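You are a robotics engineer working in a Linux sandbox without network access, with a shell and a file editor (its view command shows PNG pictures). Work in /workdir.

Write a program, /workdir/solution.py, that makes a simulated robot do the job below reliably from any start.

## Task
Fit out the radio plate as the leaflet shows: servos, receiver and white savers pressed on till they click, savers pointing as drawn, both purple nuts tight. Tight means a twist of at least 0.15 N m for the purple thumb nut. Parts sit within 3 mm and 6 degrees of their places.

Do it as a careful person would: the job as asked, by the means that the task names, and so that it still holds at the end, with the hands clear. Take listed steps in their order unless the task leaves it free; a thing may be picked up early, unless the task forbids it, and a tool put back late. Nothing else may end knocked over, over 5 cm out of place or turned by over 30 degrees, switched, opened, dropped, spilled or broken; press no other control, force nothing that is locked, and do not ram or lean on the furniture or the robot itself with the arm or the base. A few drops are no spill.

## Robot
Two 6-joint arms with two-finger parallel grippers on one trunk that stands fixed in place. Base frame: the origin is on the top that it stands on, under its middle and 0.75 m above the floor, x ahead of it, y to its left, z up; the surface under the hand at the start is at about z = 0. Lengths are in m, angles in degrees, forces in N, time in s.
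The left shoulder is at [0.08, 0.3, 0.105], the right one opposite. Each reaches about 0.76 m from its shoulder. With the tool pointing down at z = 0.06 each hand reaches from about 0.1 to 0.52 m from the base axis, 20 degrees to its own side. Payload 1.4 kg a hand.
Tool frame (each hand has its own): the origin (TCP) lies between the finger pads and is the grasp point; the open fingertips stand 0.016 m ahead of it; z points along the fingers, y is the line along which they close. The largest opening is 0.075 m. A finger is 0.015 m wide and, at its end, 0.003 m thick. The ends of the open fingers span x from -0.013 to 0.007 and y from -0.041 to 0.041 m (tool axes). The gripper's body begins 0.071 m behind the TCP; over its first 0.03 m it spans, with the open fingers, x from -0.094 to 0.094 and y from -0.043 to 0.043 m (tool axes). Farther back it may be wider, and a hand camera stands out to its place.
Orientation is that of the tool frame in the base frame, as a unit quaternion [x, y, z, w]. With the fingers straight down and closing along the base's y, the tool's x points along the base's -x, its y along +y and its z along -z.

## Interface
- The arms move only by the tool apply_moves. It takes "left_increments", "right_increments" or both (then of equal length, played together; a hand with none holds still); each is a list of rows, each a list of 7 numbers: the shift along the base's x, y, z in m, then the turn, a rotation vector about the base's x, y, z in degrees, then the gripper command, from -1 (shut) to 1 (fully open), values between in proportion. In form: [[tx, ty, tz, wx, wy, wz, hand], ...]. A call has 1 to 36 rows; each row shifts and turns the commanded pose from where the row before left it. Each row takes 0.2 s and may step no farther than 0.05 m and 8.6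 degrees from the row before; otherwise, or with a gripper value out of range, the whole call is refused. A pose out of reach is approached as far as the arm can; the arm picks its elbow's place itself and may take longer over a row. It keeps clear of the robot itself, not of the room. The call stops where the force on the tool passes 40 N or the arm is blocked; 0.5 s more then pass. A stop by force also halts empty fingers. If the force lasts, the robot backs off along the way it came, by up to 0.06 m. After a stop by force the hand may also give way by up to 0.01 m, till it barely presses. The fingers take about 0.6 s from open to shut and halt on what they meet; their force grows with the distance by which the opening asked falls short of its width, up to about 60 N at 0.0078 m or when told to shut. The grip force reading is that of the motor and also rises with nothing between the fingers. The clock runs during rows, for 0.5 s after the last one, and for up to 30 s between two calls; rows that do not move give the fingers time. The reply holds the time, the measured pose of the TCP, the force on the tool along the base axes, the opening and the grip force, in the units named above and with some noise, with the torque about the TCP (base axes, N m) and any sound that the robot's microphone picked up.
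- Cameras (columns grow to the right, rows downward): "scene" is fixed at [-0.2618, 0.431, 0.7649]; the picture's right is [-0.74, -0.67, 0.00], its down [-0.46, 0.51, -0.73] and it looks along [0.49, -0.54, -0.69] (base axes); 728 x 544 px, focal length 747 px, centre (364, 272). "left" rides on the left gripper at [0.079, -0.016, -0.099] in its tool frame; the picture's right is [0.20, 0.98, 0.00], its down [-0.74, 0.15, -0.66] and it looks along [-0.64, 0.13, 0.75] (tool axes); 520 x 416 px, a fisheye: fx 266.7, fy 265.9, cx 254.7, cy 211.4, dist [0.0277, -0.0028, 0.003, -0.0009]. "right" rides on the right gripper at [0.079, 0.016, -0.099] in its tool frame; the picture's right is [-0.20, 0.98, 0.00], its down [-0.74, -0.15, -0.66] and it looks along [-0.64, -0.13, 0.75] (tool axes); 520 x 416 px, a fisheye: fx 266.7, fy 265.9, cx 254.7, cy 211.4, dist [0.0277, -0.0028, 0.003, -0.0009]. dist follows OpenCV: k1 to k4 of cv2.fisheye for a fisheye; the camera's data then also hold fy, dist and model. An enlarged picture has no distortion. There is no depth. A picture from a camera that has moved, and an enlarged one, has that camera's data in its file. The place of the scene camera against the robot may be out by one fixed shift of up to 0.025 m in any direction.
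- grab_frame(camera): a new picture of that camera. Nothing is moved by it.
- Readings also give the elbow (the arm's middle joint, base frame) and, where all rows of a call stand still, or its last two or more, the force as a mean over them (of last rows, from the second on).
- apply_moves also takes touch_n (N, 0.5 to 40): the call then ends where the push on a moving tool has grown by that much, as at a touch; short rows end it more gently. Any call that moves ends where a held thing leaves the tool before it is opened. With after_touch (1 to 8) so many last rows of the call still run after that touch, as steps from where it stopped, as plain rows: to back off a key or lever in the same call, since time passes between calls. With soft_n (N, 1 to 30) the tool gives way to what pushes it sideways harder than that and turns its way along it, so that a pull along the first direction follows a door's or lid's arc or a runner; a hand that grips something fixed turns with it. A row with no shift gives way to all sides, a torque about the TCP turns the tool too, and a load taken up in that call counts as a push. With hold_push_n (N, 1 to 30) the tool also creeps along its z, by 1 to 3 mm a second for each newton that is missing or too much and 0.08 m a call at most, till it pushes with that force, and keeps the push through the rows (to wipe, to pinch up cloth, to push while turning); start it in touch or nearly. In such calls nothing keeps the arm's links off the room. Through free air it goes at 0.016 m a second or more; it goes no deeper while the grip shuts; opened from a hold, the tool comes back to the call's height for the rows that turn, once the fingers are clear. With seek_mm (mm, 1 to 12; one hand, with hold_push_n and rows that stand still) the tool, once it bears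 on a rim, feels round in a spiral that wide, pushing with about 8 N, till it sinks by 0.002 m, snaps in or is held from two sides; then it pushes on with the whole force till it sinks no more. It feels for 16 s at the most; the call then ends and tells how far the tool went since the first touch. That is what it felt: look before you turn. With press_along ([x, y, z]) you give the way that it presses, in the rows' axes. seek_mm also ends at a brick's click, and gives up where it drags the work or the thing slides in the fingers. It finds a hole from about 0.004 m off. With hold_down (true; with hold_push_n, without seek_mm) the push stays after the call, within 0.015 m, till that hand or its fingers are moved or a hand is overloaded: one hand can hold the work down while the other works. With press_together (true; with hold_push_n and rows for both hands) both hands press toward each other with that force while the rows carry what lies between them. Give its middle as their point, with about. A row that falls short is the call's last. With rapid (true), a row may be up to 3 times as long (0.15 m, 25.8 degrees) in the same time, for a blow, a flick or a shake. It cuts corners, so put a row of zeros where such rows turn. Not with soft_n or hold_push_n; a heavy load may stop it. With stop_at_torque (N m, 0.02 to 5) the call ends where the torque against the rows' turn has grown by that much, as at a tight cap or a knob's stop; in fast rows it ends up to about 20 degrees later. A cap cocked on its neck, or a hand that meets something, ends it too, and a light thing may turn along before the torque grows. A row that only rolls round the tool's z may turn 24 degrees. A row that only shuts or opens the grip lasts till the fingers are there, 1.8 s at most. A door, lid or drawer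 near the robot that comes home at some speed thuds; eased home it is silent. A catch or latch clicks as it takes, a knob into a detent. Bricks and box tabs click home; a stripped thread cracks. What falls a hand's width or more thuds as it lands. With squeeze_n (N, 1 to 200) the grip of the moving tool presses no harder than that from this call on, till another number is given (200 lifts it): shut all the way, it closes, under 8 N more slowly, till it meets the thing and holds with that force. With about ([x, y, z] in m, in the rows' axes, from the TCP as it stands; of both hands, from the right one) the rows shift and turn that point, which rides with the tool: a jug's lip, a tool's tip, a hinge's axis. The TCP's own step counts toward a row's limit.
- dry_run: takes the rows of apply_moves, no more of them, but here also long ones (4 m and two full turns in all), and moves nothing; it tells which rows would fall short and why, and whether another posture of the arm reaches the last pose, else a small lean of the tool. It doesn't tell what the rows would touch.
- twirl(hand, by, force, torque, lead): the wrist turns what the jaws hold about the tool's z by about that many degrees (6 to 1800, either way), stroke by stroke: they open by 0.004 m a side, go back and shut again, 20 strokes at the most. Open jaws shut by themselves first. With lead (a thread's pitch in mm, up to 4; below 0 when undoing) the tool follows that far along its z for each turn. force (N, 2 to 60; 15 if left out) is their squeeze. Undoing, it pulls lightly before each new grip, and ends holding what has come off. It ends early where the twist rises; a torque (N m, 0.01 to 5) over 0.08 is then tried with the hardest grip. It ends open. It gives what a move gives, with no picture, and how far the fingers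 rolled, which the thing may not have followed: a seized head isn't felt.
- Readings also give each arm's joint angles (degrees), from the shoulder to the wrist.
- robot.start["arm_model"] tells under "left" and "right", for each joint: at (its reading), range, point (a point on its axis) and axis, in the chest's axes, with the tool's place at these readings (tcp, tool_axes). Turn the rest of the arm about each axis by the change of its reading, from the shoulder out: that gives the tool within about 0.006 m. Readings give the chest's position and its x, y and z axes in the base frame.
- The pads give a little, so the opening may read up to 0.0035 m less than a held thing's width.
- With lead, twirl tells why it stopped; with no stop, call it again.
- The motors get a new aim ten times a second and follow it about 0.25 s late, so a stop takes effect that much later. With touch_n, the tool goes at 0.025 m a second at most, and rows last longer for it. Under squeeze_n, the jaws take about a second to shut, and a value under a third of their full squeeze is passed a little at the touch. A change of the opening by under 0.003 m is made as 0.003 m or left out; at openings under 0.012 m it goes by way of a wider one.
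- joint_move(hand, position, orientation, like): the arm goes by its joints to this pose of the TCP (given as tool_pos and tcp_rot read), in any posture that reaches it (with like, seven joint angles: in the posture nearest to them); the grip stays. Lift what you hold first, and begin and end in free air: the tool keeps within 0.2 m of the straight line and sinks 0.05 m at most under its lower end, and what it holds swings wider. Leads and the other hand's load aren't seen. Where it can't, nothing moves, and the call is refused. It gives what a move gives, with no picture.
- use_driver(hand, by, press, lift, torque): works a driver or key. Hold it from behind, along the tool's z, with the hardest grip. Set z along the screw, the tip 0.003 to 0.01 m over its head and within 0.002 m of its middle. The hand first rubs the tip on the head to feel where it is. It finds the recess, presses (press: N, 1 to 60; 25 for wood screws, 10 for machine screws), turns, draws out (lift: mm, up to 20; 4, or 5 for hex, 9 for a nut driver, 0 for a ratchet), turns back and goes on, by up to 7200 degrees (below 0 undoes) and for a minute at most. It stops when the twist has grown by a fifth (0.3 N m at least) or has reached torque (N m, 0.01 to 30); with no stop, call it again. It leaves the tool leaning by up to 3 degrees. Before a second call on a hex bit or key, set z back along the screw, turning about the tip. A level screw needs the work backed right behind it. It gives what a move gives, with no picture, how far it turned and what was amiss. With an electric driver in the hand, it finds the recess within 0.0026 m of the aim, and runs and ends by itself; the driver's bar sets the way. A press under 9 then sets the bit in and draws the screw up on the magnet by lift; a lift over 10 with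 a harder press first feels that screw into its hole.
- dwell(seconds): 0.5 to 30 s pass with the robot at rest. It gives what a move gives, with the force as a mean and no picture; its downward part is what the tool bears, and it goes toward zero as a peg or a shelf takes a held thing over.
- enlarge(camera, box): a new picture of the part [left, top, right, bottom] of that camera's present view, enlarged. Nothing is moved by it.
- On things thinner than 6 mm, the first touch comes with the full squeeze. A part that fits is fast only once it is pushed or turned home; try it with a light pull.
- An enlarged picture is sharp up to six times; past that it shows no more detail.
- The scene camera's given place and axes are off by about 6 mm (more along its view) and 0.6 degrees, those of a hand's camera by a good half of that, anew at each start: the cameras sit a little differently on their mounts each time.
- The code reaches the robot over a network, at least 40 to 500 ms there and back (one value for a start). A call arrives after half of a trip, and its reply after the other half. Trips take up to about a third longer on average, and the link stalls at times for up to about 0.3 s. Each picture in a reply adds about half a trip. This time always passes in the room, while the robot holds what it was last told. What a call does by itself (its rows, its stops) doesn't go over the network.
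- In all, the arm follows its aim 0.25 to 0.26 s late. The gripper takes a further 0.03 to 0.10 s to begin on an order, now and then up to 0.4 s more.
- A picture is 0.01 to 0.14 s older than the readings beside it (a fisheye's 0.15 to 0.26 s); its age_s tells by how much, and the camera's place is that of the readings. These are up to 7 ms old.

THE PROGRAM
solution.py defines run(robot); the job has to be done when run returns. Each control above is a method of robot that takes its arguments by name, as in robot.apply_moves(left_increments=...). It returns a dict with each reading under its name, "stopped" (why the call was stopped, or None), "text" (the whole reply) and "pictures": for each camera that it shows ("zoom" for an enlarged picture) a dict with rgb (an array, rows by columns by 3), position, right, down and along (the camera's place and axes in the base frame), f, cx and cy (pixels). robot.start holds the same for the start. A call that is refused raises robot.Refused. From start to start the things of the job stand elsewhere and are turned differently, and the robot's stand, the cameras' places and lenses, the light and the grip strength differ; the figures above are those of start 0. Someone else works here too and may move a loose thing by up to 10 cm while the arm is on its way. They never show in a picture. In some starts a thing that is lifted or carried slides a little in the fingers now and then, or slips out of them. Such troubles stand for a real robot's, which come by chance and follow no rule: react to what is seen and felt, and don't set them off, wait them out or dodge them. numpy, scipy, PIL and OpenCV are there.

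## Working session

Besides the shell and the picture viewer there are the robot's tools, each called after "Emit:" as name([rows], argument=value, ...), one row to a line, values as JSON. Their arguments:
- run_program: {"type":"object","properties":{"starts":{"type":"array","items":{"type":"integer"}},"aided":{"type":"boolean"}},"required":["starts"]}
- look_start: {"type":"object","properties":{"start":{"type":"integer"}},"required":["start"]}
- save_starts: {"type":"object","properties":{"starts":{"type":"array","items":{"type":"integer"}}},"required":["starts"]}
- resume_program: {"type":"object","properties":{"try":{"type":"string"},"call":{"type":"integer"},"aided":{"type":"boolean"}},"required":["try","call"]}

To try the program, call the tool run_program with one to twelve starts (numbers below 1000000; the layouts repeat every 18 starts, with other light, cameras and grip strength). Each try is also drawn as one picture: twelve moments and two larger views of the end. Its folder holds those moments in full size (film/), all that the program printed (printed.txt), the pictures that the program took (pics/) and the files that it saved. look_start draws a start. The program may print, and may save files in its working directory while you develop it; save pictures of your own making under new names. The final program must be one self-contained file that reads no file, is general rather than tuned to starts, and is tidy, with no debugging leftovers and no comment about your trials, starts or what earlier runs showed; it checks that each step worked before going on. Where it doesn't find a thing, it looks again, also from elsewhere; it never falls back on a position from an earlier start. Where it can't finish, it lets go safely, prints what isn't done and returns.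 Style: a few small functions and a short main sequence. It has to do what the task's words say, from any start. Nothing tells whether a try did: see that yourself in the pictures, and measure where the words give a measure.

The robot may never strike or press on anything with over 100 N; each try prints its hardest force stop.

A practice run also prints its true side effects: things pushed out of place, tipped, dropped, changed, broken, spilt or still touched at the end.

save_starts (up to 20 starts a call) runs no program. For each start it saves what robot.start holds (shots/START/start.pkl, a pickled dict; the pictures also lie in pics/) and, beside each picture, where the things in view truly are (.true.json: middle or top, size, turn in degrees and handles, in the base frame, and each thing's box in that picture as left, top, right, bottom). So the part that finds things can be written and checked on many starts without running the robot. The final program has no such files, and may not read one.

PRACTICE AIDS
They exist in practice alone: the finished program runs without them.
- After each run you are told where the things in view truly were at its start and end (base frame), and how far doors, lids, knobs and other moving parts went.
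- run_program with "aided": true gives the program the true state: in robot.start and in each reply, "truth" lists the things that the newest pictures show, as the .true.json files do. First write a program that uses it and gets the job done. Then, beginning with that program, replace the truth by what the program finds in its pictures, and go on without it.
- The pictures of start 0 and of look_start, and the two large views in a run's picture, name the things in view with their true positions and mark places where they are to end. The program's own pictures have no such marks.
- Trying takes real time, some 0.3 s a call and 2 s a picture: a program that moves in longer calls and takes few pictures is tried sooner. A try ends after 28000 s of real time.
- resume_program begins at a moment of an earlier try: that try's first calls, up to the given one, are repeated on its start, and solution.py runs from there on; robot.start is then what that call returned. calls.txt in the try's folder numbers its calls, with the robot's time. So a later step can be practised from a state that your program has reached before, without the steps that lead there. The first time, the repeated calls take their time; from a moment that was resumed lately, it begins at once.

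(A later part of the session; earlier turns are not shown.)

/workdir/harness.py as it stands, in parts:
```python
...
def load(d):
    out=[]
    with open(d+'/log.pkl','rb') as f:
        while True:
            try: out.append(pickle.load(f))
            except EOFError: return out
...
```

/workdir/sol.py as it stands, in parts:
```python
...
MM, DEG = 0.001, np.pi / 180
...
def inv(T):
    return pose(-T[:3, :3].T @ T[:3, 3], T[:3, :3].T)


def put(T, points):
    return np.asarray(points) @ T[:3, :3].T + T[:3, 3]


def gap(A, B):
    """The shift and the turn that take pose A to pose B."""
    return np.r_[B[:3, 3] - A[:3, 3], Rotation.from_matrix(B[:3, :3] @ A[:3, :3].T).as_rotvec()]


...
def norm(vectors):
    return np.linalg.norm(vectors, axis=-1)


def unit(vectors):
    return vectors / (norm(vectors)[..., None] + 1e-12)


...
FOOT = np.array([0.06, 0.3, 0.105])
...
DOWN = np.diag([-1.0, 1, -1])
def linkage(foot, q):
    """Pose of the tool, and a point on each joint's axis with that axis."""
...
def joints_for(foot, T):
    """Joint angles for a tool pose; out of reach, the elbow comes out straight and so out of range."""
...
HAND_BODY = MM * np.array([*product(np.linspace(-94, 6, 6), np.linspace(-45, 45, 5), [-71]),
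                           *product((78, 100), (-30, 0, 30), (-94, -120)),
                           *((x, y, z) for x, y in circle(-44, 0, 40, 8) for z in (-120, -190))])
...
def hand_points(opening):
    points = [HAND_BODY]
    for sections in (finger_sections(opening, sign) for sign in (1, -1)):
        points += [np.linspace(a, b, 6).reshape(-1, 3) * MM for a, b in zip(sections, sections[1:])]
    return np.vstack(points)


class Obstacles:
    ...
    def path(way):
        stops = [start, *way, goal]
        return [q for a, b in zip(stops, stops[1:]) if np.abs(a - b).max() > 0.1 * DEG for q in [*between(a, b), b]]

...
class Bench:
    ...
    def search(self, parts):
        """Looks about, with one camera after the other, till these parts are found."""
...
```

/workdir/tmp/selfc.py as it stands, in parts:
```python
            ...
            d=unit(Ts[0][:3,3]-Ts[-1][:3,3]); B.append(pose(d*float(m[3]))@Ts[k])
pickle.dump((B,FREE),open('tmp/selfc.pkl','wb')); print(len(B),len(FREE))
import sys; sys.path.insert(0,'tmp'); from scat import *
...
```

View /workdir/tmp/m.png

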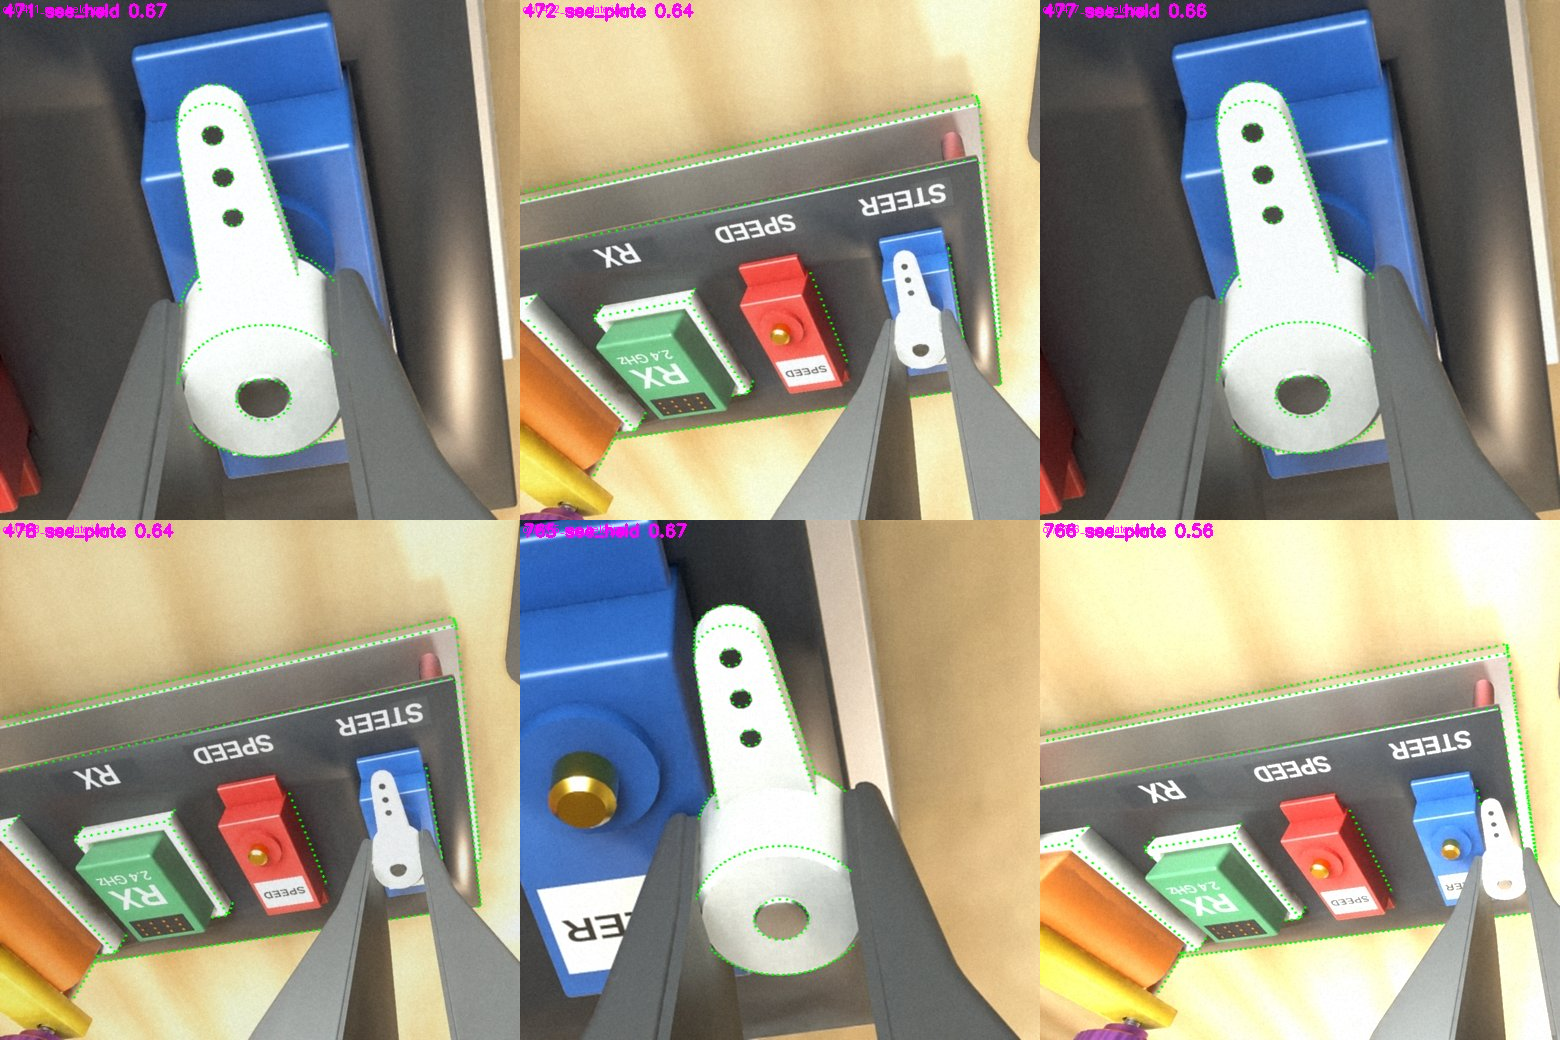

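```bash
cd /workdir; cat > tmp/q1.py <<'EOF'
from sol import *; from harness import load
np.set_printoptions(precision=2,suppress=True,linewidth=220)
for n,name,k,r in load('runs/034_start64'):
    if 470<=n<=600 and 'right_moment' in r and r['right_contact_force'][2]>12:
        F,M=np.array(r['right_contact_force']),np.array(r['right_moment']); print(n,F,M,'point',np.cross(F,M)/(F@F)/MM,r['right_tool_pos'],r['right_joint angles'],r['text'][:0])
print(open('runs/034_start64/calls.txt').read().split('\n')[475:480])
EOF
./py tmp/q1.py; cat runs/034_start64/printed.txt | head
```

```text
476 [ 1.6  2.3 15.3] [-0.02  0.    0.  ] point [ 0.   -1.26  0.19] [0.1364, -0.1955, 0.0762] [60.8, -21.7, 0.0, 133.2, 70.3, 86.8, -35.0] 
490 [-0.2  0.5 16.8] [ 0.02 -0.02  0.09] point [ 1.35  1.25 -0.02] [0.1362, -0.196, 0.0759] [60.6, -22.9, 0.0, 133.8, 70.0, 86.4, -35.7] 
507 [-1.5  3.1 17.2] [-0.06 -0.02 -0.02] point [ 0.92 -3.45  0.7 ] [0.1368, -0.1959, 0.0759] [60.5, -22.6, 0.0, 133.7, 70.0, 86.6, -35.4] 
510 [-1.7 -1.3 12.6] [0.07 0.   0.04] point [-0.32  5.82  0.56] [0.1365, -0.196, 0.0761] [60.6, -22.7, 0.0, 133.7, 70.0, 86.6, -35.3] 
531 [-0.2  1.5 18.3] [0.   0.02 0.02] point [-1.    0.01 -0.01] [0.1364, -0.1953, 0.0757] [60.9, -22.5, 0.0, 133.6, 70.0, 86.7, -35.4] 
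555 [ 1.3  2.1 16.7] [-0.03  0.02  0.05] point [-0.8  -1.99  0.31] [0.1372, -0.195, 0.0759] [60.2, -22.5, 0.0, 133.6, 69.9, 86.1, -36.2] 
578 [ 0.6  1.3 19. ] [-0.02 -0.02  0.01] point [ 1.08 -1.06  0.04] [0.1362, -0.1951, 0.0757] [60.5, -23.1, 0.0, 133.9, 69.7, 86.3, -35.6] 
581 [-1.5  0.4 13.2] [-0.03 -0.02  0.01] point [ 1.52 -2.16  0.24] [0.1363, -0.1952, 0.0759] [60.4, -23.2, 0.0, 133.9, 69.7, 86.3, -35.6] 
595 [ 0.2  0.4 19.4] [ 0.03 -0.03  0.06] point [ 1.61  1.51 -0.05] [0.1354, -0.1963, 0.0754] [60.8, -23.5, 0.0, 134.2, 69.8, 86.4, -35.8] 
598 [-0.6 -1.2 13.7] [0.01 0.   0.05] point [-0.32  0.88  0.06] [0.1353, -0.1963, 0.0756] [60.9, -23.6, 0.0, 134.2, 69.9, 86.4, -35.7] 
['476 1010.1 s apply_moves', '477 1010.5 s enlarge', '478 1011.2 s enlarge', '479 1013.3 s apply_moves', '480 1016.4 s apply_moves']
The radio plate is fitted out.
```

```bash
cd /workdir; cat > tmp/q2.py <<'EOF'
from sol import *; import pickle,sys
np.set_printoptions(precision=1,suppress=True,linewidth=220,floatmode='fixed')
def fits(run):
    out=[]
    with open('runs/%s/fits.pkl'%run,'rb') as f:
        while True:
            try: out.append(pickle.load(f))
            except EOFError: return out
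if __name__=='__main__':
  for e in fits(sys.argv[1]):
    if any(int(a)<=e['n']<=int(b) for a,b in zip(sys.argv[2::2],sys.argv[3::2])):
        if e['what']=='see_held': print(e['n'],'held',e['pose'][:3,3]/MM,Rotation.from_matrix(e['pose'][:3,:3]@DOWN).as_euler('xyz',degrees=True),'%.2f'%e['score'],'w %.1f'%(e['width']/MM))
        if e['what']=='see_plate': T=inv(e['pose'])@e['cam']; print(e['n'],'   cam on plate',T[:3,3]/MM,'gap',gap(e['plate'],e['pose'])/np.r_[[MM]*3,[DEG]*3],'tool z %.1f'%(e['tool'][2,3]/MM),'%.2f'%e['score'])
EOF
./py tmp/q2.py 034_start64 455 480 790 815 2114 2215; grep -h find_mount runs/034*/log.txt
```

```text
461 held [ 0.7 -0.0 17.1] [-1.2  0.3 90.0] 0.48 w 13.4
464 held [ 2.0  0.1 15.8] [ 1.6  0.0 90.4] 0.64 w 13.4
465    cam on plate [-91.7 -82.5 218.5] gap [ 1.7 -2.3 -0.2  0.3 -0.1 -0.3] tool z 118.7 0.70
468 held [ 2.5  0.2 15.5] [ 3.2  0.3 90.5] 0.64 w 13.4
469    cam on plate [-86.5 -90.3 177.2] gap [ 1.1  0.7 -0.4  0.8 -0.1 -0.2] tool z 79.0 0.66
471 held [ 2.9  0.3 14.6] [ 2.8  0.0 90.5] 0.67 w 13.4
472    cam on plate [-87.7 -93.0 171.4] gap [ 0.8  0.0  0.3  0.3 -0.1 -0.1] tool z 78.5 0.64
474 held [ 2.8  0.3 14.8] [ 2.8  0.3 90.5] 0.66 w 13.4
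475    cam on plate [-88.3 -90.2 174.4] gap [ 0.3  0.9 -0.4  0.8 -0.1 -0.1] tool z 78.7 0.66
477 held [ 2.8  0.3 14.8] [ 2.7  0.3 90.5] 0.66 w 13.4
478    cam on plate [-88.7 -90.5 173.7] gap [ 0.5  0.5 -0.4  0.5 -0.1 -0.0] tool z 78.3 0.64
800 held [-1.3 -0.0 20.7] [-0.3 -0.0 89.8] 0.64 w 13.4
802 held [-0.8  0.1 20.2] [ 0.5  0.1 89.7] 0.63 w 13.4
803    cam on plate [-89.8 -89.9 220.2] gap [ 0.6 -0.8  0.3  0.2 -0.1 -0.0] tool z 121.5 0.69
810 held [-0.4  0.2 19.8] [ 1.7  0.3 89.9] 0.62 w 13.4
811    cam on plate [-88.7 -92.5 182.8] gap [-0.0  1.1  0.1  0.5 -0.1 -0.0] tool z 85.2 0.66
813 held [-0.4  0.2 19.8] [ 1.3  0.4 89.7] 0.62 w 13.4
814    cam on plate [-89.7 -92.7 178.8] gap [ 0.1  0.9  0.1  0.5 -0.1 -0.0] tool z 83.2 0.66
2122 held [-1.9 -0.3 20.6] [ 1.0 -0.4 -1.0] 0.65 w 13.8
2124 held [-1.7 -0.2 20.5] [ 1.4 -0.2 -0.9] 0.62 w 13.8
2125    cam on plate [-157.5    5.8  220.0] gap [ 0.7 -2.2 -0.0 -0.8  0.5 -0.0] tool z 123.9 0.68
2131 held [-1.3 -0.0 19.5] [ 1.0 -1.2 -0.3] 0.58 w 13.8
2132    cam on plate [-151.6    3.4  183.1] gap [-1.7 -2.2  0.1 -0.8  0.3  0.0] tool z 84.9 0.71
2137 held [-1.3  0.0 19.5] [ 0.6 -1.2 -0.6] 0.60 w 13.8
2138    cam on plate [-153.8    4.4  183.0] gap [-1.0 -1.9  0.0 -0.8  0.3 -0.0] tool z 84.1 0.69
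2145 held [-1.3  0.1 19.5] [ 0.5 -1.2 -0.6] 0.59 w 13.8
2146    cam on plate [-152.6    5.8  182.5] gap [-1.3 -1.4  0.2 -0.6  0.4 -0.0] tool z 83.7 0.69
2148 held [-1.2  0.1 19.4] [ 0.2 -1.0 -0.8] 0.63 w 13.8
2149    cam on plate [-152.7    5.2  177.8] gap [-0.3 -1.3  0.1 -1.0  0.3 -0.0] tool z 78.9 0.68
2176 held [-0.8 -0.2 21.1] [ 1.1 -0.4  0.1] 0.61 w 13.6
2178 held [-0.9 -0.3 21.2] [ 1.1 -0.6  0.2] 0.58 w 13.6
2179    cam on plate [-110.9    0.7  219.8] gap [-1.1 -0.7 -0.3 -0.4  0.4 -0.0] tool z 122.8 0.78
2184 held [-0.7 -0.2 21.0] [1.0 0.0 0.0] 0.64 w 13.6
2185    cam on plate [-109.6    2.9  184.2] gap [-0.5 -0.8  0.2 -0.6  0.3 -0.0] tool z 85.1 0.81
2189 held [-0.6 -0.2 21.0] [ 0.8  0.0 -0.0] 0.66 w 13.6
2190    cam on plate [-111.1    3.8  182.6] gap [-0.6 -1.0  0.1 -0.6  0.4 -0.0] tool z 85.0 0.80
2192 held [-0.6 -0.2 21.0] [ 0.8  0.0 -0.0] 0.63 w 13.6
2193    cam on plate [-112.0    3.5  180.3] gap [-0.5 -0.7 -0.2 -0.6  0.4  0.0] tool z 82.3 0.80
2196 held [-0.6 -0.2 21.0] [ 0.6 -0.0  0.1] 0.67 w 13.4
2197    cam on plate [-109.2    4.3  184.0] gap [-0.3 -1.0  0.1 -0.7  0.1  0.0] tool z 85.7 0.81
2199 held [-0.6 -0.1 21.0] [ 0.7 -0.1  0.1] 0.62 w 13.4
2200    cam on plate [-109.7    4.5  177.5] gap [-0.5 -0.7 -0.3 -0.6  0.3  0.0] tool z 79.0 0.81
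[9] find_mount score 0.64/226 [ 2.4  1.5 -1.7 -0.3 -0.1  0.1] 5.8s
[9] find_mount score 0.60/754 [-4.   0.5  3.   0.3 -0.2 -0.3] 7.0s
[78] find_mount score 0.73/780 [ 1.5 -1.9 -1.4  0.2  0.   0.1] 6.1s
[9] find_mount score 0.72/765 [ 2.5 -0.7  0.4 -0.1 -0.4  0.1] 6.0s
[107] find_mount score 0.67/775 [ 1.8 -4.7 -0.8  0.2  0.2  0.1] 6.5s
[9] find_mount score 0.73/793 [ 2.2  1.5 -3.   0.1 -0.2 -0.1] 7.5s
[111] find_mount score 0.68/758 [-7.4 -2.9  5.  -0.2 -0.3  0.1] 7.9s
[9] find_mount score 0.58/774 [-0.1  1.8  0.3 -0.2  0.2 -0.2] 7.9s
[9] find_mount score 0.68/772 [-2.6 -4.9 -1.5  0.4  0.1  0.3] 6.2s
[194] find_mount score 0.72/757 [-3.2  0.7  2.2  0.  -0.1  0. ] 5.9s
[9] find_mount score 0.72/757 [-3.3 -2.7  2.1  0.5  0.1 -0.2] 4.9s
[68] find_mount score 0.68/768 [-3.6 -3.7  2.  -0.1 -0.   0.1] 5.1s
[9] find_mount score 0.70/757 [-4.4 -1.1  3.2  0.3 -0.3  0.2] 7.0s
[9] find_mount score 0.71/757 [ 1.5  2.7  4.6  0.2 -0.1 -0.2] 5.1s
[80] find_mount score 0.66/771 [-1.3 -1.7  1.3 -0.1  0.  -0.1] 6.5s
[9] find_mount score 0.72/751 [ 0.4 -2.   2.7 -0.3 -0.1 -0.3] 6.5s
[132] find_mount score 0.68/765 [ 3.7 -0.1  0.5  0.4 -0.2 -0.1] 9.2s
[9] find_mount score 0.63/763 [-1.7  2.3  3.   0.1  0.1  0.1] 6.3s
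[48] find_mount score 0.70/761 [-3.1 -1.   4.4 -0.1 -0.3  0.1] 6.9s
```

```bash
cd /workdir; cat > tmp/q3.py <<'EOF'
import sys,re,glob; import numpy as np
los=np.array([79,0,-115.]); los/=np.linalg.norm(los); perp=np.array([-los[2],0,los[0]])
rows={}
for d in sorted(glob.glob('runs/%s_start*'%sys.argv[1])):
    cur=None
    for l in open(d+'/log.txt'):
        if 'PLAN' in l: cur=dict(d=d[-2:],name=' '.join(l.split()[2:4]),side=l.split()[4][0],final='None' in l,acc=np.zeros(6),seq=[],off=[],tilt=l.split()[5]); rows.setdefault(cur['name'].split()[1],[]).append(cur)
        m=re.search(r'see_held score ([\d.]+)/\d+ \[(.*?)\]',l)
        if m and cur: cur['acc']=cur['acc']+np.array(m[2].split(),float); cur['seq'].append((cur['acc'].copy(),float(m[1])))
        m=re.search(r'OFF.*?\[(.*?)\]',l)
        if m and cur: cur['off'].append(np.array(m[1].split(),float))
for k in sys.argv[2:]:
    print(k)
    for c in rows[k]:
        if c['seq'] and c['final']:
            s=c['seq']; f=lambda e:'%5.1f %5.1f p%5.1f (%.2f)'%(e[0][:3]@los,e[0][:3]@perp,e[0][4],e[1])
            print(' ',c['d'],c['side'],c['tilt'].rjust(3),f(s[0]),'|',f(s[min(3,len(s)-1)]),'|',f(s[-1]),'looks',len(c['off']),'last z %.1f'%(c['off'][-1][2] if c['off'] else 0))
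EOF
python3 tmp/q3.py 034 saver nut receiver
```

```text
saver
  54 r   0   1.0   0.0 p  1.7 (0.59) |   1.5  -0.2 p  1.4 (0.61) |   1.5  -0.2 p  1.4 (0.61) looks 3 last z 2.6
  54 r   0   0.3   0.3 p -0.5 (0.51) |   1.5   0.2 p  0.1 (0.69) |   1.5   0.2 p  0.1 (0.69) looks 3 last z 2.5
  55 r -12  -2.2  -0.4 p  0.2 (0.55) |  -2.4  -0.3 p -0.1 (0.64) |  -2.2  -0.3 p -0.1 (0.66) looks 4 last z 2.3
  55 l   0  -1.2   0.4 p -0.2 (0.64) |  -0.6   0.4 p -0.5 (0.63) |  -0.7   0.4 p -0.5 (0.65) looks 5 last z 2.7
  57 r   0  -1.6  -0.5 p -0.8 (0.67) |  -1.4  -0.4 p -0.0 (0.64) |  -1.7  -0.4 p  0.5 (0.64) looks 6 last z 1.3
  57 r  12   3.2   1.2 p -0.7 (0.65) |   3.4   1.2 p -0.4 (0.69) |   3.4   1.2 p -0.4 (0.68) looks 4 last z 2.5
  58 l  12  -2.6  -2.3 p -1.3 (0.64) |  -1.7  -2.3 p -0.9 (0.72) |  -1.7  -2.3 p -0.9 (0.72) looks 4 last z 2.9
  58 r   0   0.8   1.2 p -0.4 (0.64) |   1.7   1.2 p -0.4 (0.66) |   2.2   1.1 p -0.7 (0.66) looks 4 last z 2.8
  60 l   0   0.3   0.4 p -0.2 (0.62) |   2.1   0.7 p  4.2 (0.64) |   1.9   0.9 p  4.7 (0.63) looks 4 last z 3.4
  60 r   0  -1.3  -1.0 p -0.1 (0.56) |   1.7  -0.5 p  4.6 (0.67) |   1.1  -0.5 p  3.9 (0.65) looks 37 last z 7.2
  60 r   0  -0.8   0.6 p -1.2 (0.55) |   0.1   0.7 p  1.8 (0.63) |  -0.1   0.8 p  2.0 (0.61) looks 4 last z 2.3
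  61 r   0   0.5   0.7 p -1.1 (0.61) |   1.8   0.7 p -1.7 (0.71) |   1.7   0.8 p -1.6 (0.75) looks 4 last z 2.6
  61 r   0   2.3   0.7 p  0.3 (0.67) |   2.8   0.6 p  0.6 (0.66) |   2.8   0.6 p  0.6 (0.66) looks 3 last z 0.6
  62 r   0  -0.2   2.6 p -0.7 (0.51) |  -0.1   2.6 p -0.4 (0.65) |   0.0   2.7 p -0.2 (0.65) looks 6 last z 1.9
  62 r   0  -0.1  -0.2 p -0.6 (0.65) |   0.2  -0.1 p -0.7 (0.62) |   0.7  -0.0 p -0.6 (0.64) looks 23 last z 2.2
  63 r   0  -2.4  -0.3 p  0.2 (0.50) |  -2.2  -0.3 p  0.5 (0.76) |  -2.1  -0.4 p  0.5 (0.75) looks 5 last z 2.2
  63 r   0  -0.2   2.0 p -0.4 (0.55) |   1.1   2.1 p  0.7 (0.60) |   1.2   2.1 p  0.9 (0.61) looks 5 last z 2.7
  64 r   0   3.8  -0.5 p -1.2 (0.48) |   6.9  -0.2 p  2.8 (0.67) |   5.0  -0.7 p  3.8 (0.64) looks 55 last z 0.4
  64 r   0  -0.3  -0.1 p -0.3 (0.64) |   0.9   0.0 p  1.4 (0.62) |   1.1  -0.0 p  2.9 (0.63) looks 21 last z 3.0
  64 r   0  -0.7   0.1 p  2.4 (0.63) |  -0.3  -0.1 p  2.0 (0.66) |   0.2   0.2 p  4.9 (0.60) looks 27 last z 3.4
  64 r   0   1.3  -1.0 p  2.0 (0.60) |   2.8  -0.8 p  3.1 (0.68) |   5.0   0.3 p 20.9 (0.52) looks 51 last z 3.1
  64 r   0  -1.1   0.4 p -0.8 (0.54) |   0.2   0.7 p  0.9 (0.62) |   0.3   0.8 p  2.4 (0.54) looks 28 last z 3.0
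  64 r   0   1.2  -0.5 p -1.0 (0.56) |   3.9  -0.1 p  2.4 (0.69) |   2.6  -0.5 p  6.7 (0.64) looks 51 last z 3.2
  64 r   0  -0.6  -0.7 p -0.4 (0.65) |   0.8  -0.8 p -1.2 (0.60) |   0.9  -0.7 p -1.0 (0.63) looks 5 last z 2.6
  64 r   0  -0.4   0.5 p -0.4 (0.61) |  -0.2   0.6 p -0.0 (0.66) |  -0.3   0.7 p -0.2 (0.62) looks 6 last z 2.0
nut
  54 r   0  -0.6   0.5 p  0.7 (0.67) |  -0.7   0.5 p  0.3 (0.64) |  -0.7   0.5 p  0.3 (0.64) looks 1 last z 25.6
  54 r   0   2.0   1.7 p  0.0 (0.63) |   2.1   1.7 p  0.0 (0.60) |   2.1   1.7 p  0.0 (0.60) looks 0 last z 0.0
  54 r   0  -0.9  -0.7 p -0.5 (0.60) |   0.7  -0.5 p  0.1 (0.61) |   0.7  -0.5 p  0.1 (0.61) looks 3 last z 5.8
  54 r   0   0.3  -0.7 p  0.5 (0.61) |  -0.6  -0.8 p -0.1 (0.64) |  -0.3  -0.9 p -0.6 (0.63) looks 5 last z 4.7
  55 r   0   3.1  -0.9 p  0.3 (0.57) |   3.8  -0.8 p  0.7 (0.58) |   3.7  -0.6 p  2.4 (0.64) looks 7 last z 6.1
  55 r   0  -0.9  -0.6 p  1.2 (0.63) |  -0.3  -0.4 p  1.7 (0.62) |  -0.6  -0.4 p  1.6 (0.67) looks 6 last z 6.2
  57 r   0   1.0  -0.5 p -0.2 (0.59) |   1.0  -0.8 p -0.7 (0.67) |   1.2  -0.6 p -0.1 (0.60) looks 3 last z 12.2
  57 r   0   0.2  -1.3 p -0.1 (0.64) |   0.4  -1.5 p -0.8 (0.67) |   0.1  -1.4 p -0.8 (0.59) looks 3 last z 13.1
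  57 r   0   2.3   1.4 p  0.1 (0.56) |   3.2   1.5 p  0.4 (0.67) |   3.3   1.3 p -0.5 (0.66) looks 15 last z 6.4
  57 r   0  -2.0   0.6 p -0.2 (0.60) |  -2.4   0.6 p -0.3 (0.66) |  -2.0   0.6 p -0.6 (0.66) looks 5 last z 5.7
  58 r   0   0.9   0.4 p -0.4 (0.59) |   1.1   0.4 p  0.1 (0.67) |   1.0   0.4 p -0.2 (0.64) looks 6 last z 5.4
  58 r   0  -0.9  -1.5 p -0.5 (0.64) |  -0.5  -1.3 p  0.2 (0.64) |  -0.8  -1.3 p  0.1 (0.64) looks 6 last z 6.0
  60 r   0   2.9   0.9 p  0.2 (0.59) |   3.4   1.1 p  1.0 (0.59) |   3.0   1.1 p  1.3 (0.57) looks 6 last z 6.0
  60 r   0  -1.4  -0.5 p -0.4 (0.58) |  -2.1  -0.5 p -0.3 (0.65) |  -0.8  -0.3 p  1.0 (0.58) looks 24 last z 5.3
  61 r   0  -0.2  -0.6 p -0.5 (0.57) |   0.1  -0.7 p -0.5 (0.63) |   0.1  -0.7 p -0.5 (0.63) looks 3 last z 5.2
  61 r   0   0.8  -0.4 p -0.6 (0.56) |   1.0  -0.5 p -0.5 (0.59) |   0.6  -0.4 p -0.2 (0.58) looks 5 last z 6.0
  62 r   0   1.4   1.3 p  0.1 (0.60) |   1.2   1.5 p  0.2 (0.64) |   1.6   1.4 p  0.7 (0.67) looks 11 last z 5.4
  62 r  12  -1.5  -2.6 p  1.3 (0.54) |  -1.4  -2.7 p  1.2 (0.56) |  -1.4  -2.7 p  1.2 (0.56) looks 0 last z 0.0
  62 r   0   0.9  -0.0 p  0.7 (0.59) |   0.7  -0.1 p  0.7 (0.63) |   1.3  -0.2 p  0.7 (0.62) looks 6 last z 5.5
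  63 r   0   0.2   1.8 p -0.5 (0.60) |   0.5   1.7 p -1.0 (0.68) |   0.5   1.7 p -1.0 (0.68) looks 3 last z 6.1
  63 r   0  -0.4  -0.8 p  0.2 (0.66) |  -0.5  -0.7 p  0.2 (0.67) |  -0.5  -0.7 p  0.2 (0.67) looks 3 last z 6.3
  64 r   0   1.4   0.4 p -0.5 (0.60) |   2.3   0.5 p -0.1 (0.58) |   2.4   0.5 p  0.3 (0.62) looks 6 last z 5.9
  64 r   0   1.1  -0.7 p -0.8 (0.59) |   1.3  -0.8 p -0.9 (0.60) |   1.3  -0.8 p -0.9 (0.60) looks 3 last z 5.0
receiver
  54 r   0   0.2   1.3 p -0.4 (0.82) |   0.1   1.0 p -1.2 (0.76) |   0.1   1.0 p -1.2 (0.76) looks 3 last z 1.8
  55 l   0   0.7  -0.8 p -0.2 (0.87) |   1.0  -1.0 p -0.7 (0.81) |   1.0  -1.0 p -0.7 (0.81) looks 3 last z 1.8
  57 r   0   0.3  -0.4 p -0.3 (0.76) |   0.3  -0.4 p -0.4 (0.81) |   0.3  -0.4 p -0.4 (0.81) looks 1 last z 56.4
  57 r   0   0.4   0.3 p -0.8 (0.83) |   0.4   0.3 p -0.9 (0.86) |   0.4   0.3 p -0.9 (0.86) looks 1 last z 59.7
  57 r   0   0.7   1.1 p -1.3 (0.86) |   1.5   1.0 p -1.6 (0.74) |   1.1   0.9 p -1.9 (0.79) looks 4 last z 2.0
  58 r   0   1.7   2.3 p  0.0 (0.85) |   1.1   2.4 p -0.1 (0.73) |   2.3   2.6 p  0.4 (0.77) looks 5 last z 1.4
  60 l -12  -1.8  -0.1 p -1.0 (0.78) |  -2.1  -0.2 p -1.5 (0.60) |  -1.9  -0.1 p -0.4 (0.57) looks 9 last z 1.2
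  61 r -12   2.1   2.7 p -0.6 (0.81) |   1.8   2.6 p -2.5 (0.71) |   2.5   2.7 p -0.9 (0.74) looks 5 last z 2.1
  62 r -12   0.2   1.8 p  0.7 (0.73) |   0.4   1.8 p  0.7 (0.75) |   0.7   1.7 p  0.4 (0.75) looks 4 last z 2.3
  63 r   0   0.5   0.2 p  0.0 (0.83) |   0.7  -0.1 p -1.3 (0.77) |   1.0   0.2 p -0.5 (0.82) looks 4 last z 2.1
  64 r   0   1.8   0.9 p -0.1 (0.85) |   1.6   0.9 p -0.2 (0.77) |   2.3   1.0 p  0.1 (0.77) looks 5 last z 1.7
  65 l -12   1.3   0.6 p -0.9 (0.67) |   2.4   0.7 p  0.9 (0.62) |   2.4   0.7 p  0.9 (0.62) looks 3 last z 1.9
```

```bash
cd /workdir; sed -n '502,573p' runs/034_start64/log.txt | grep -v -E "see_plate|see_held" | cut -c1-120; ls runs/034_start64/ov | grep -E "^09[0-4]" | tr '\n' ' '; sed -n '/STEP 10/,$p' runs/034_start60/log.txt | grep -E "OFF|PLAN|press|snap" | cut -c1-100 | head -30
```

```text
[788] PLAN white saver right 0 0.0 None
[790] loose white saver 0.80 0.80 [0. 0. 0. 0. 0. 0.]
[790] see_loose score 0.80/233 [301.9  39.3   6.8] 1.5s
[803] OFF white sa [-0.1 -0.7 45.2 -1.1 -0.   0.2] F [2.4, 1.1, 0.3]
[811] OFF white sa [ 0.8 -1.6  9.6 -1.2  0.3 -0.1] F [0.5, 0.2, 2.2]
[814] OFF white sa [0.1 1.  7.6 0.4 0.3 0.1] F [0.8, 0.4, 2.3]
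[819] OFF white sa [ 0.1  1.3  7.6 -0.1  0.   0.1] F [0.6, -0.3, 1.1]
[825] OFF white sa [ 1.1  0.5  9.1 -0.7  0.2 -0.2] F [-0.1, -0.9, 2.2]
[828] OFF white sa [ 1.3  0.2  8.3 -2.  -0.1 -0.5] F [-0.3, 1.6, 14.3]
[837] OFF white sa [ 2.6  2.6  9.   0.3 -0.2  0.1] F [1.3, -0.8, 1.2]
[845] OFF white sa [ 2.4  2.9  9.1 -0.  -0.1  0. ] F [0.7, -1.0, 5.3]
[853] OFF white sa [ 4.   3.9  8.9  0.2 -0.3  0.1] F [0.8, -0.3, 4.5]
[861] OFF white sa [2.9 3.6 9.7 0.  0.1 0.4] F [1.5, 0.1, 2.3]
[864] OFF white sa [ 3.1  3.8  9.  -0.1  0.   0.2] F [0.6, 0.0, 16.8]
[873] OFF white sa [ 3.   4.1  9.  -0.2 -0.   0.1] F [0.8, -0.5, 3.2]
[881] OFF white sa [ 4.6  5.3 10.6  0.5  0.   0.6] F [-0.1, 0.3, 2.2]
[889] OFF white sa [5.6 4.8 9.9 0.3 0.  0.4] F [0.0, 0.3, 2.0]
[897] OFF white sa [ 5.9  5.1 11.6  0.  -0.4  0.4] F [0.1, -0.1, 2.1]
[900] OFF white sa [ 5.8  4.9  8.4 -0.4 -0.2  0.2] F [-0.4, -0.4, 16.7]
[909] OFF white sa [ 7.1  6.6 11.1  0.3  0.1  0.7] F [0.4, -0.2, 2.6]
[917] OFF white sa [ 8.9  6.7 12.3  0.5 -0.2  0.5] F [1.7, -0.7, 1.5]
[925] OFF white sa [ 8.   7.5 12.5  1.6 -0.2  0.8] F [0.2, -0.1, 2.0]
[933] OFF white sa [ 9.2  7.  13.8  1.  -0.4  0.6] F [1.6, -0.1, 2.1]
[936] OFF white sa [8.7 6.1 3.  0.1 0.3 0.8] F [0.6, 0.9, 13.3]
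[937] press 16
[939] press 20
[941] press 25
[943] press 30
[945] SETBACK it does not go home
0900_see_plate.jpg 0908_see_held.jpg 0909_see_plate.jpg 0916_see_held.jpg 0917_see_plate.jpg 0924_see_held.jpg 0925_see_plate.jpg 0932_see_held.jpg 0933_see_plate.jpg 0935_see_held.jpg 0936_see_plate.jpg [511] PLAN white saver left 0 0.0 None
[523] OFF white sa [-1.6  1.2 45.1  0.1 -0.2 -0.7] F [-0.2, 0.0, -2.6]
[528] OFF white sa [ 1.3 -1.4 11.3 -2.8 -1.9  1. ] F [-0.5, -0.4, 1.8]
[533] OFF white sa [-0.   0.6  8.9 -0.9 -0.4  0.7] F [-0.5, -0.4, 1.5]
[536] OFF white sa [ 0.7 -0.7  3.4 -1.8 -0.7  0.9] F [0.6, -1.1, 4.6]
[537] press 16
[539] press 20
[540]   >> apply_moves heard: snap
[544] PLAN white saver right 0 0.0 None
[559] OFF white sa [-0.6 -4.3 46.2 -3.9 -0.8  0.2] F [3.0, 3.4, 1.2]
[564] OFF white sa [ 2.4  0.1  7.7 -1.3 -0.1 -0.3] F [0.7, -0.9, 2.4]
[567] OFF white sa [ 0.3  0.2  7.6 -0.1  0.1  0.1] F [0.5, -0.9, 1.2]
[570] OFF white sa [ 0.4  0.2  7.4 -0.1  0.   0. ] F [3.2, -0.2, 12.3]
[574] OFF white sa [-0.3  0.5  8.  -0.2  0.  -0.2] F [1.0, 0.4, 1.9]
[577] OFF white sa [-0.5  0.6  7.4  0.2  0.3 -0.1] F [2.1, 0.1, 11.8]
[584] OFF white sa [-0.7 -0.   8.3 -0.   0.3  0.1] F [0.3, 0.1, 2.1]
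[587] OFF white sa [-1.   0.   7.4  0.   0.3  0.1] F [1.9, 1.0, 11.9]
[591] OFF white sa [-0.2  0.9  7.5 -0.   0.  -0. ] F [1.3, 0.0, 1.6]
[595] OFF white sa [-0.3  0.1  8.6  0.2  0.1  0.2] F [0.5, -0.5, 2.2]
[598] OFF white sa [-0.4 -1.7  4.   0.1 -0.2  0.3] F [0.2, 0.2, 8.5]
[602] OFF white sa [ 0.6  0.7  7.9  0.  -0.1 -0. ] F [1.3, 0.0, 2.3]
[605] OFF white sa [0.3 0.9 7.4 0.1 0.1 0. ] F [1.7, 0.3, 11.3]
[611] OFF white sa [-0.4  1.   8.6  0.  -0.   0.2] F [0.1, 0.2, 1.1]
[614] OFF white sa [-0.6  0.9  7.4  0.2 -0.   0.2] F [1.5, -0.5, 10.3]
[620] OFF white sa [-0.4  0.2  7.5 -0.1 -0.3 -0.1] F [1.4, -1.0, 1.2]
[623] OFF white sa [-0.6  0.1  7.4 -0.1 -0.3 -0.1] F [1.7, 0.9, 11.3]
[628] OFF white sa [ 0.3 -0.1  8.4  0.2  0.1  0. ] F [0.1, -0.4, 2.4]
[631] OFF white sa [-0.4 -1.7  3.9  0.1  0.3  0.2] F [1.2, -0.8, 10.2]
[636] OFF white sa [ 1.5  0.6  7.7 -0.2 -0.4 -0.1] F [1.3, -0.3, 2.2]
[639] OFF white sa [ 1.3  0.6  7.4 -0.2 -0.3 -0.1] F [2.2, 1.1, 11.8]
```

```bash
cd /workdir; cat > tmp/selfc2.py <<'EOF'
from sol import *; import pickle,sys
from scipy.optimize import least_squares
sys.path.insert(0,'tmp'); from scat import *
np.set_printoptions(precision=1,suppress=True,linewidth=220,floatmode='fixed')
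foot=FOOT*[1,-1,1]; B,FREE=pickle.load(open('tmp/selfc.pkl','rb'))
def prep(Ts):
    L=[linkage(foot,joints_for(foot,T)) for T in Ts]
    return np.array([put(inv(T),[P[0]-.06*Z,P[0],P[1],P[2]]) for T,P,A in L])/MM
def seg(p,a,b):
    d=b-a; t=(((p[None]-a[:,None])*d[:,None]).sum(-1)/(d*d).sum(-1)[:,None]).clip(0,1)
    return norm(p[None]-a[:,None]-t[...,None]*d[:,None])
def clear(x,S):
    cx,cz,r1,rx,ry,rz,r2,fx,r3,thin=x
    pts=np.array([[cx,16,cz],[cx-35,16,cz],*[[a,b,rz] for a in (rx,-44) for b in (-ry,0,ry)],[fx,0,0],[fx,0,-40]]); R=np.r_[r1,r1,[r2]*6,r3,r3]
    d=np.minimum(np.minimum(seg(pts,S[:,0],S[:,2]),norm(pts[None]-S[:,2:3])),seg(pts,S[:,2],S[:,3])+thin)
    return (d-R).min(1),(d-R).argmin(1)
S=prep(B); F=prep(FREE[::3])
f=least_squares(lambda x:np.r_[clear(x,S)[0],clear(x,F)[0].clip(None,0)],[80,-99,62,-5,50,-85,60,0,50,10],loss='soft_l1',f_scale=2)
c,g=clear(f.x,S); print(f.x,'rms',c.std(),np.percentile(c,[0,2,10,50,90,98,100]),np.bincount(g),'free min',np.sort(clear(f.x,F)[0])[:8])
for k in np.argsort(-c)[:12]: print('%.1f'%c[k],g[k],joints_for(foot,B[k])/DEG,S[k,2])
EOF
./py tmp/selfc2.py
```

```text
[  83.8 -105.1   64.6   -1.0   56.6  -61.3   59.8  -35.9   99.8   11.0] rms 4.780478482776328 [-17.3  -7.1  -3.6   0.3   6.4  11.1  39.2] [130  16  77   0  64   3   0   4  37   1] free min [-10.0  -8.2  -7.5  -6.5  -4.9  -4.5  -4.4  -4.1]
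39.2 0 [ 30.2 -40.6 158.0  32.1 115.3  36.0] [  67.4  -75.6 -157.0]
20.1 4 [ 71.6   4.1 142.4  60.4 118.0 -42.8] [ 26.9 130.1 -77.4]
16.7 4 [ 59.2 -12.6 142.0  59.9  96.7 -35.8] [ 65.7  93.5 -66.9]
11.9 8 [ 53.6 -30.6 132.6  78.1  90.0 -40.4] [45.5 76.3 -5.1]
11.5 0 [ 47.6 -20.8 138.4  62.5  90.0 -28.5] [ 88.8  72.0 -53.7]
11.3 4 [ 17.6 -30.4 133.9  76.5  90.0 -41.8] [ 44.6  79.2 -11.6]
11.1 0 [ 24.2 -25.4 139.5  65.9  90.0 -30.4] [ 72.2  68.3 -46.9]
11.0 8 [ 26.2 -30.9 134.2  76.6  90.0 -35.4] [ 51.2  67.6 -11.9]
10.7 8 [ 12.5 -11.0 133.5  78.0  81.0  22.8] [ 51.7 -67.2  -9.4]
10.4 0 [ 35.1  -5.0 139.3  58.9  96.5 -25.7] [ 93.6  78.9 -65.3]
10.2 4 [ 24.1 -35.6 134.3  76.4  84.2 -49.0] [ 44.9  78.6 -13.3]
9.2 0 [ 22.8   3.1 133.1  61.3  90.7  -2.2] [133.8   8.2 -49.6]
```

```bash
cd /workdir; cat > tmp/selfc2.py <<'EOF'
from sol import *; import pickle,sys
from scipy.optimize import least_squares
np.set_printoptions(precision=1,suppress=True,linewidth=220,floatmode='fixed')
foot=FOOT*[1,-1,1]; B,FREE=pickle.load(open('tmp/selfc.pkl','rb'))
def prep(Ts):
    L=[linkage(foot,joints_for(foot,T)) for T in Ts]
    return np.array([put(inv(T),[P[0]-.06*Z,P[0],P[1],P[2],P[1]+A[1]*MM]) for T,P,A in L])/MM
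FING=hand_points(.0375)[len(HAND_BODY):]/MM
def clear(x,S):
    cx,cz,cr,rx,ry,rz,ra,rb,h,rc,rd,bx=x
    pts=np.vstack([[[cx,16,cz],[cx-25,16,cz],[bx,16,cz]],[[a,b,z] for a in (rx,-44,-88-rx) for b in (-ry,0,ry) for z in (-71,rz)],FING]); R=np.r_[cr,cr,cr,np.zeros(len(pts)-3)]
    up=unit(S[:,3]-S[:,2]); ax=S[:,4]-S[:,2]
    core=np.stack([S[:,0],S[:,1],S[:,2]+h*ax,S[:,2]-h*ax,*(S[:,2]+k*up for k in (40,80,120,160,200))],1); CR=np.r_[ra,rb,rc,rc,[rd]*5]
    d=norm(pts[None,:,None]-core[:,None])-R[:,None]-CR
    return d.min((1,2)),d.min(2).argmin(1),d.min(1).argmin(1)
S=prep(B); F=prep(FREE[::3]); F=F[norm(F[:,2])<230]
for x0 in ([80,-99,20,-5,50,-95,45,45,15,40,35,30],[80,-99,25,5,60,-100,35,35,25,35,30,20]):
    f=least_squares(lambda x:np.r_[clear(x,S)[0],clear(x,F)[0].clip(None,0)],x0,loss='soft_l1',f_scale=2)
    c,g,k=clear(f.x,S); print(f.x,'rms',c.std(),np.percentile(c,[0,2,10,50,90,98,100]),np.bincount(k),'free min',np.sort(clear(f.x,F)[0])[:8])
for i in np.argsort(-c)[:6]: print('%.1f'%c[i],g[i],k[i],joints_for(foot,B[i])/DEG,S[i,2])
EOF
./py tmp/selfc2.py
```

```text
[  81.9 -100.1   10.4    0.3   59.6  -93.5   46.5   45.0    0.0   54.3   41.2   30.0] rms 5.685615864544535 [-21.5  -9.7  -4.3   0.5   8.1  13.6  39.4] [  2   0 132 176  11   9   2] free min [-12.3  -9.1  -8.6  -7.7  -7.0  -7.0  -6.1  -5.5]
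[  83.4 -101.0   11.3    1.4   62.0 -101.8   36.0   35.0    0.0   52.9   40.0   20.0] rms 5.74019623241926 [-26.4  -9.2  -3.8   0.5   8.8  15.4  34.2] [  0   0 136 172  12  10   2] free min [-17.3  -7.6  -7.6  -7.5  -6.2  -6.1  -5.7  -5.7]
34.2 4 3 [ 30.2 -40.6 158.0  32.1 115.3  36.0] [  67.4  -75.6 -157.0]
20.2 7 3 [ 71.6   4.1 142.4  60.4 118.0 -42.8] [ 26.9 130.1 -77.4]
18.9 7 2 [ 59.2 -12.6 142.0  59.9  96.7 -35.8] [ 65.7  93.5 -66.9]
17.7 127 3 [ 14.9 -34.8 136.5  78.3  90.0  78.9] [-24.4 -99.6 -14.4]
16.3 1 2 [ 12.1 -53.0 165.0  23.4  87.3  -2.7] [  69.5    6.1 -180.1]
16.1 123 2 [ -1.4 -35.5 134.2  81.3  90.0  76.7] [-21.4 -95.3  -3.0]
```

```bash
cd /workdir; cat > tmp/selfc2.py <<'EOF'
from sol import *; import pickle,sys
from scipy.optimize import least_squares
np.set_printoptions(precision=1,suppress=True,linewidth=220,floatmode='fixed')
foot=FOOT*[1,-1,1]; B,FREE=pickle.load(open('tmp/selfc.pkl','rb'))
def prep(Ts):
    L=[linkage(foot,joints_for(foot,T)) for T in Ts]
    return np.array([put(inv(T),[P[0]-.06*Z,P[0],P[1],P[2],P[1]+A[1]*MM]) for T,P,A in L])/MM
FING=hand_points(.075)[len(HAND_BODY):]/MM
def clear(x,S):
    cx,cz,cr,rx,ry,rz,ra,rb,h,rc,rd,bx=x
    pts=np.vstack([[[cx,16,cz],[cx-25,16,cz],[bx,16,cz]],[[a,b,z] for a in (rx,-44,-88-rx) for b in (-ry,0,ry) for z in (-71,rz)],FING]); R=np.r_[cr,cr,cr,np.zeros(len(pts)-3)]
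    up=unit(S[:,3]-S[:,2]); ax=S[:,4]-S[:,2]
    core=np.stack([S[:,0],S[:,1],S[:,2]+h*ax,S[:,2]-h*ax,*(S[:,2]+k*up for k in (40,80,120,160,200))],1); CR=np.r_[ra,rb,rc,rc,[rd]*5]
    d=norm(pts[None,:,None]-core[:,None])-R[:,None]-CR
    return d.min((1,2)),d.min(2).argmin(1),d.min(1).argmin(1)
S=prep(B); F=prep(FREE[::3]); F=F[norm(F[:,2])<200]
for x0 in ([80,-99,20,-5,50,-95,45,45,10,45,40,30],[80,-99,15,0,45,-100,45,45,20,40,40,30]):
    f=least_squares(lambda x:np.r_[clear(x,S)[0],clear(x,F)[0].clip(None,0)],x0,loss='soft_l1',f_scale=2,diff_step=.02)
    c,g,k=clear(f.x,S); print(f.x,'rms',c.std(),np.percentile(c,[0,2,10,50,90,98,100]),np.bincount(k),'free min',np.sort(clear(f.x,F)[0])[:8])
for i in np.r_[np.argsort(-c)[:6],np.argsort(c)[:6]]: print('%.1f'%c[i],g[i],k[i],joints_for(foot,B[i])/DEG,S[i,2])
EOF
./py tmp/selfc2.py
```

```text
[  84.4 -108.7   16.5   -6.1   65.7  -62.0   46.9   36.4   -0.0   48.7   39.4  -49.1] rms 3.902135709369161 [-6.1 -4.9 -3.2  0.4  3.8  9.8 38.7] [  9   0 156 130  15  14   8] free min [-5.4 -5.3 -5.2 -4.7 -4.3 -4.0 -3.5 -3.3]
[  84.5 -108.9   16.4  -58.7  -65.6 -126.6   46.9   44.8    0.0   48.7   39.4   74.4] rms 3.884341382371572 [-6.1 -4.9 -3.1  0.2  3.8  9.8 38.6] [  9   0 125 161  15  14   8] free min [-5.4 -5.3 -5.1 -4.7 -4.2 -3.8 -3.4 -3.3]
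38.6 2 2 [ 30.2 -40.6 158.0  32.1 115.3  36.0] [  67.4  -75.6 -157.0]
19.5 90 3 [ 71.6   4.1 142.4  60.4 118.0 -42.8] [ 26.9 130.1 -77.4]
17.4 90 2 [ 59.2 -12.6 142.0  59.9  96.7 -35.8] [ 65.7  93.5 -66.9]
11.9 0 3 [ 35.1  -5.0 139.3  58.9  96.5 -25.7] [ 93.6  78.9 -65.3]
11.5 0 4 [ 47.6 -20.8 138.4  62.5  90.0 -28.5] [ 88.8  72.0 -53.7]
10.4 0 3 [ 21.6 -11.7 140.2  59.7  94.3 -27.5] [ 87.1  76.9 -64.1]
-6.1 0 6 [ 15.7 -37.0 131.4  85.6  90.0   4.2] [45.6 -6.5 11.6]
-5.9 0 2 [ 32.5 -25.0 147.0  46.3  93.2  15.0] [ 109.1  -37.9 -109.3]
-5.8 0 2 [ 31.9 -15.6 143.7  51.9  90.0  12.2] [111.1 -33.6 -89.9]
-5.4 0 5 [  4.6 -34.1 136.3  77.8  90.0   8.3] [ 59.2 -15.1 -14.8]
-5.4 0 2 [ 14.0 -26.9 147.1  44.6  94.0  14.4] [ 112.8  -36.4 -114.2]
-5.3 0 2 [ 35.0 -25.1 147.1  47.7  93.1  16.4] [ 104.7  -40.3 -105.8]
```

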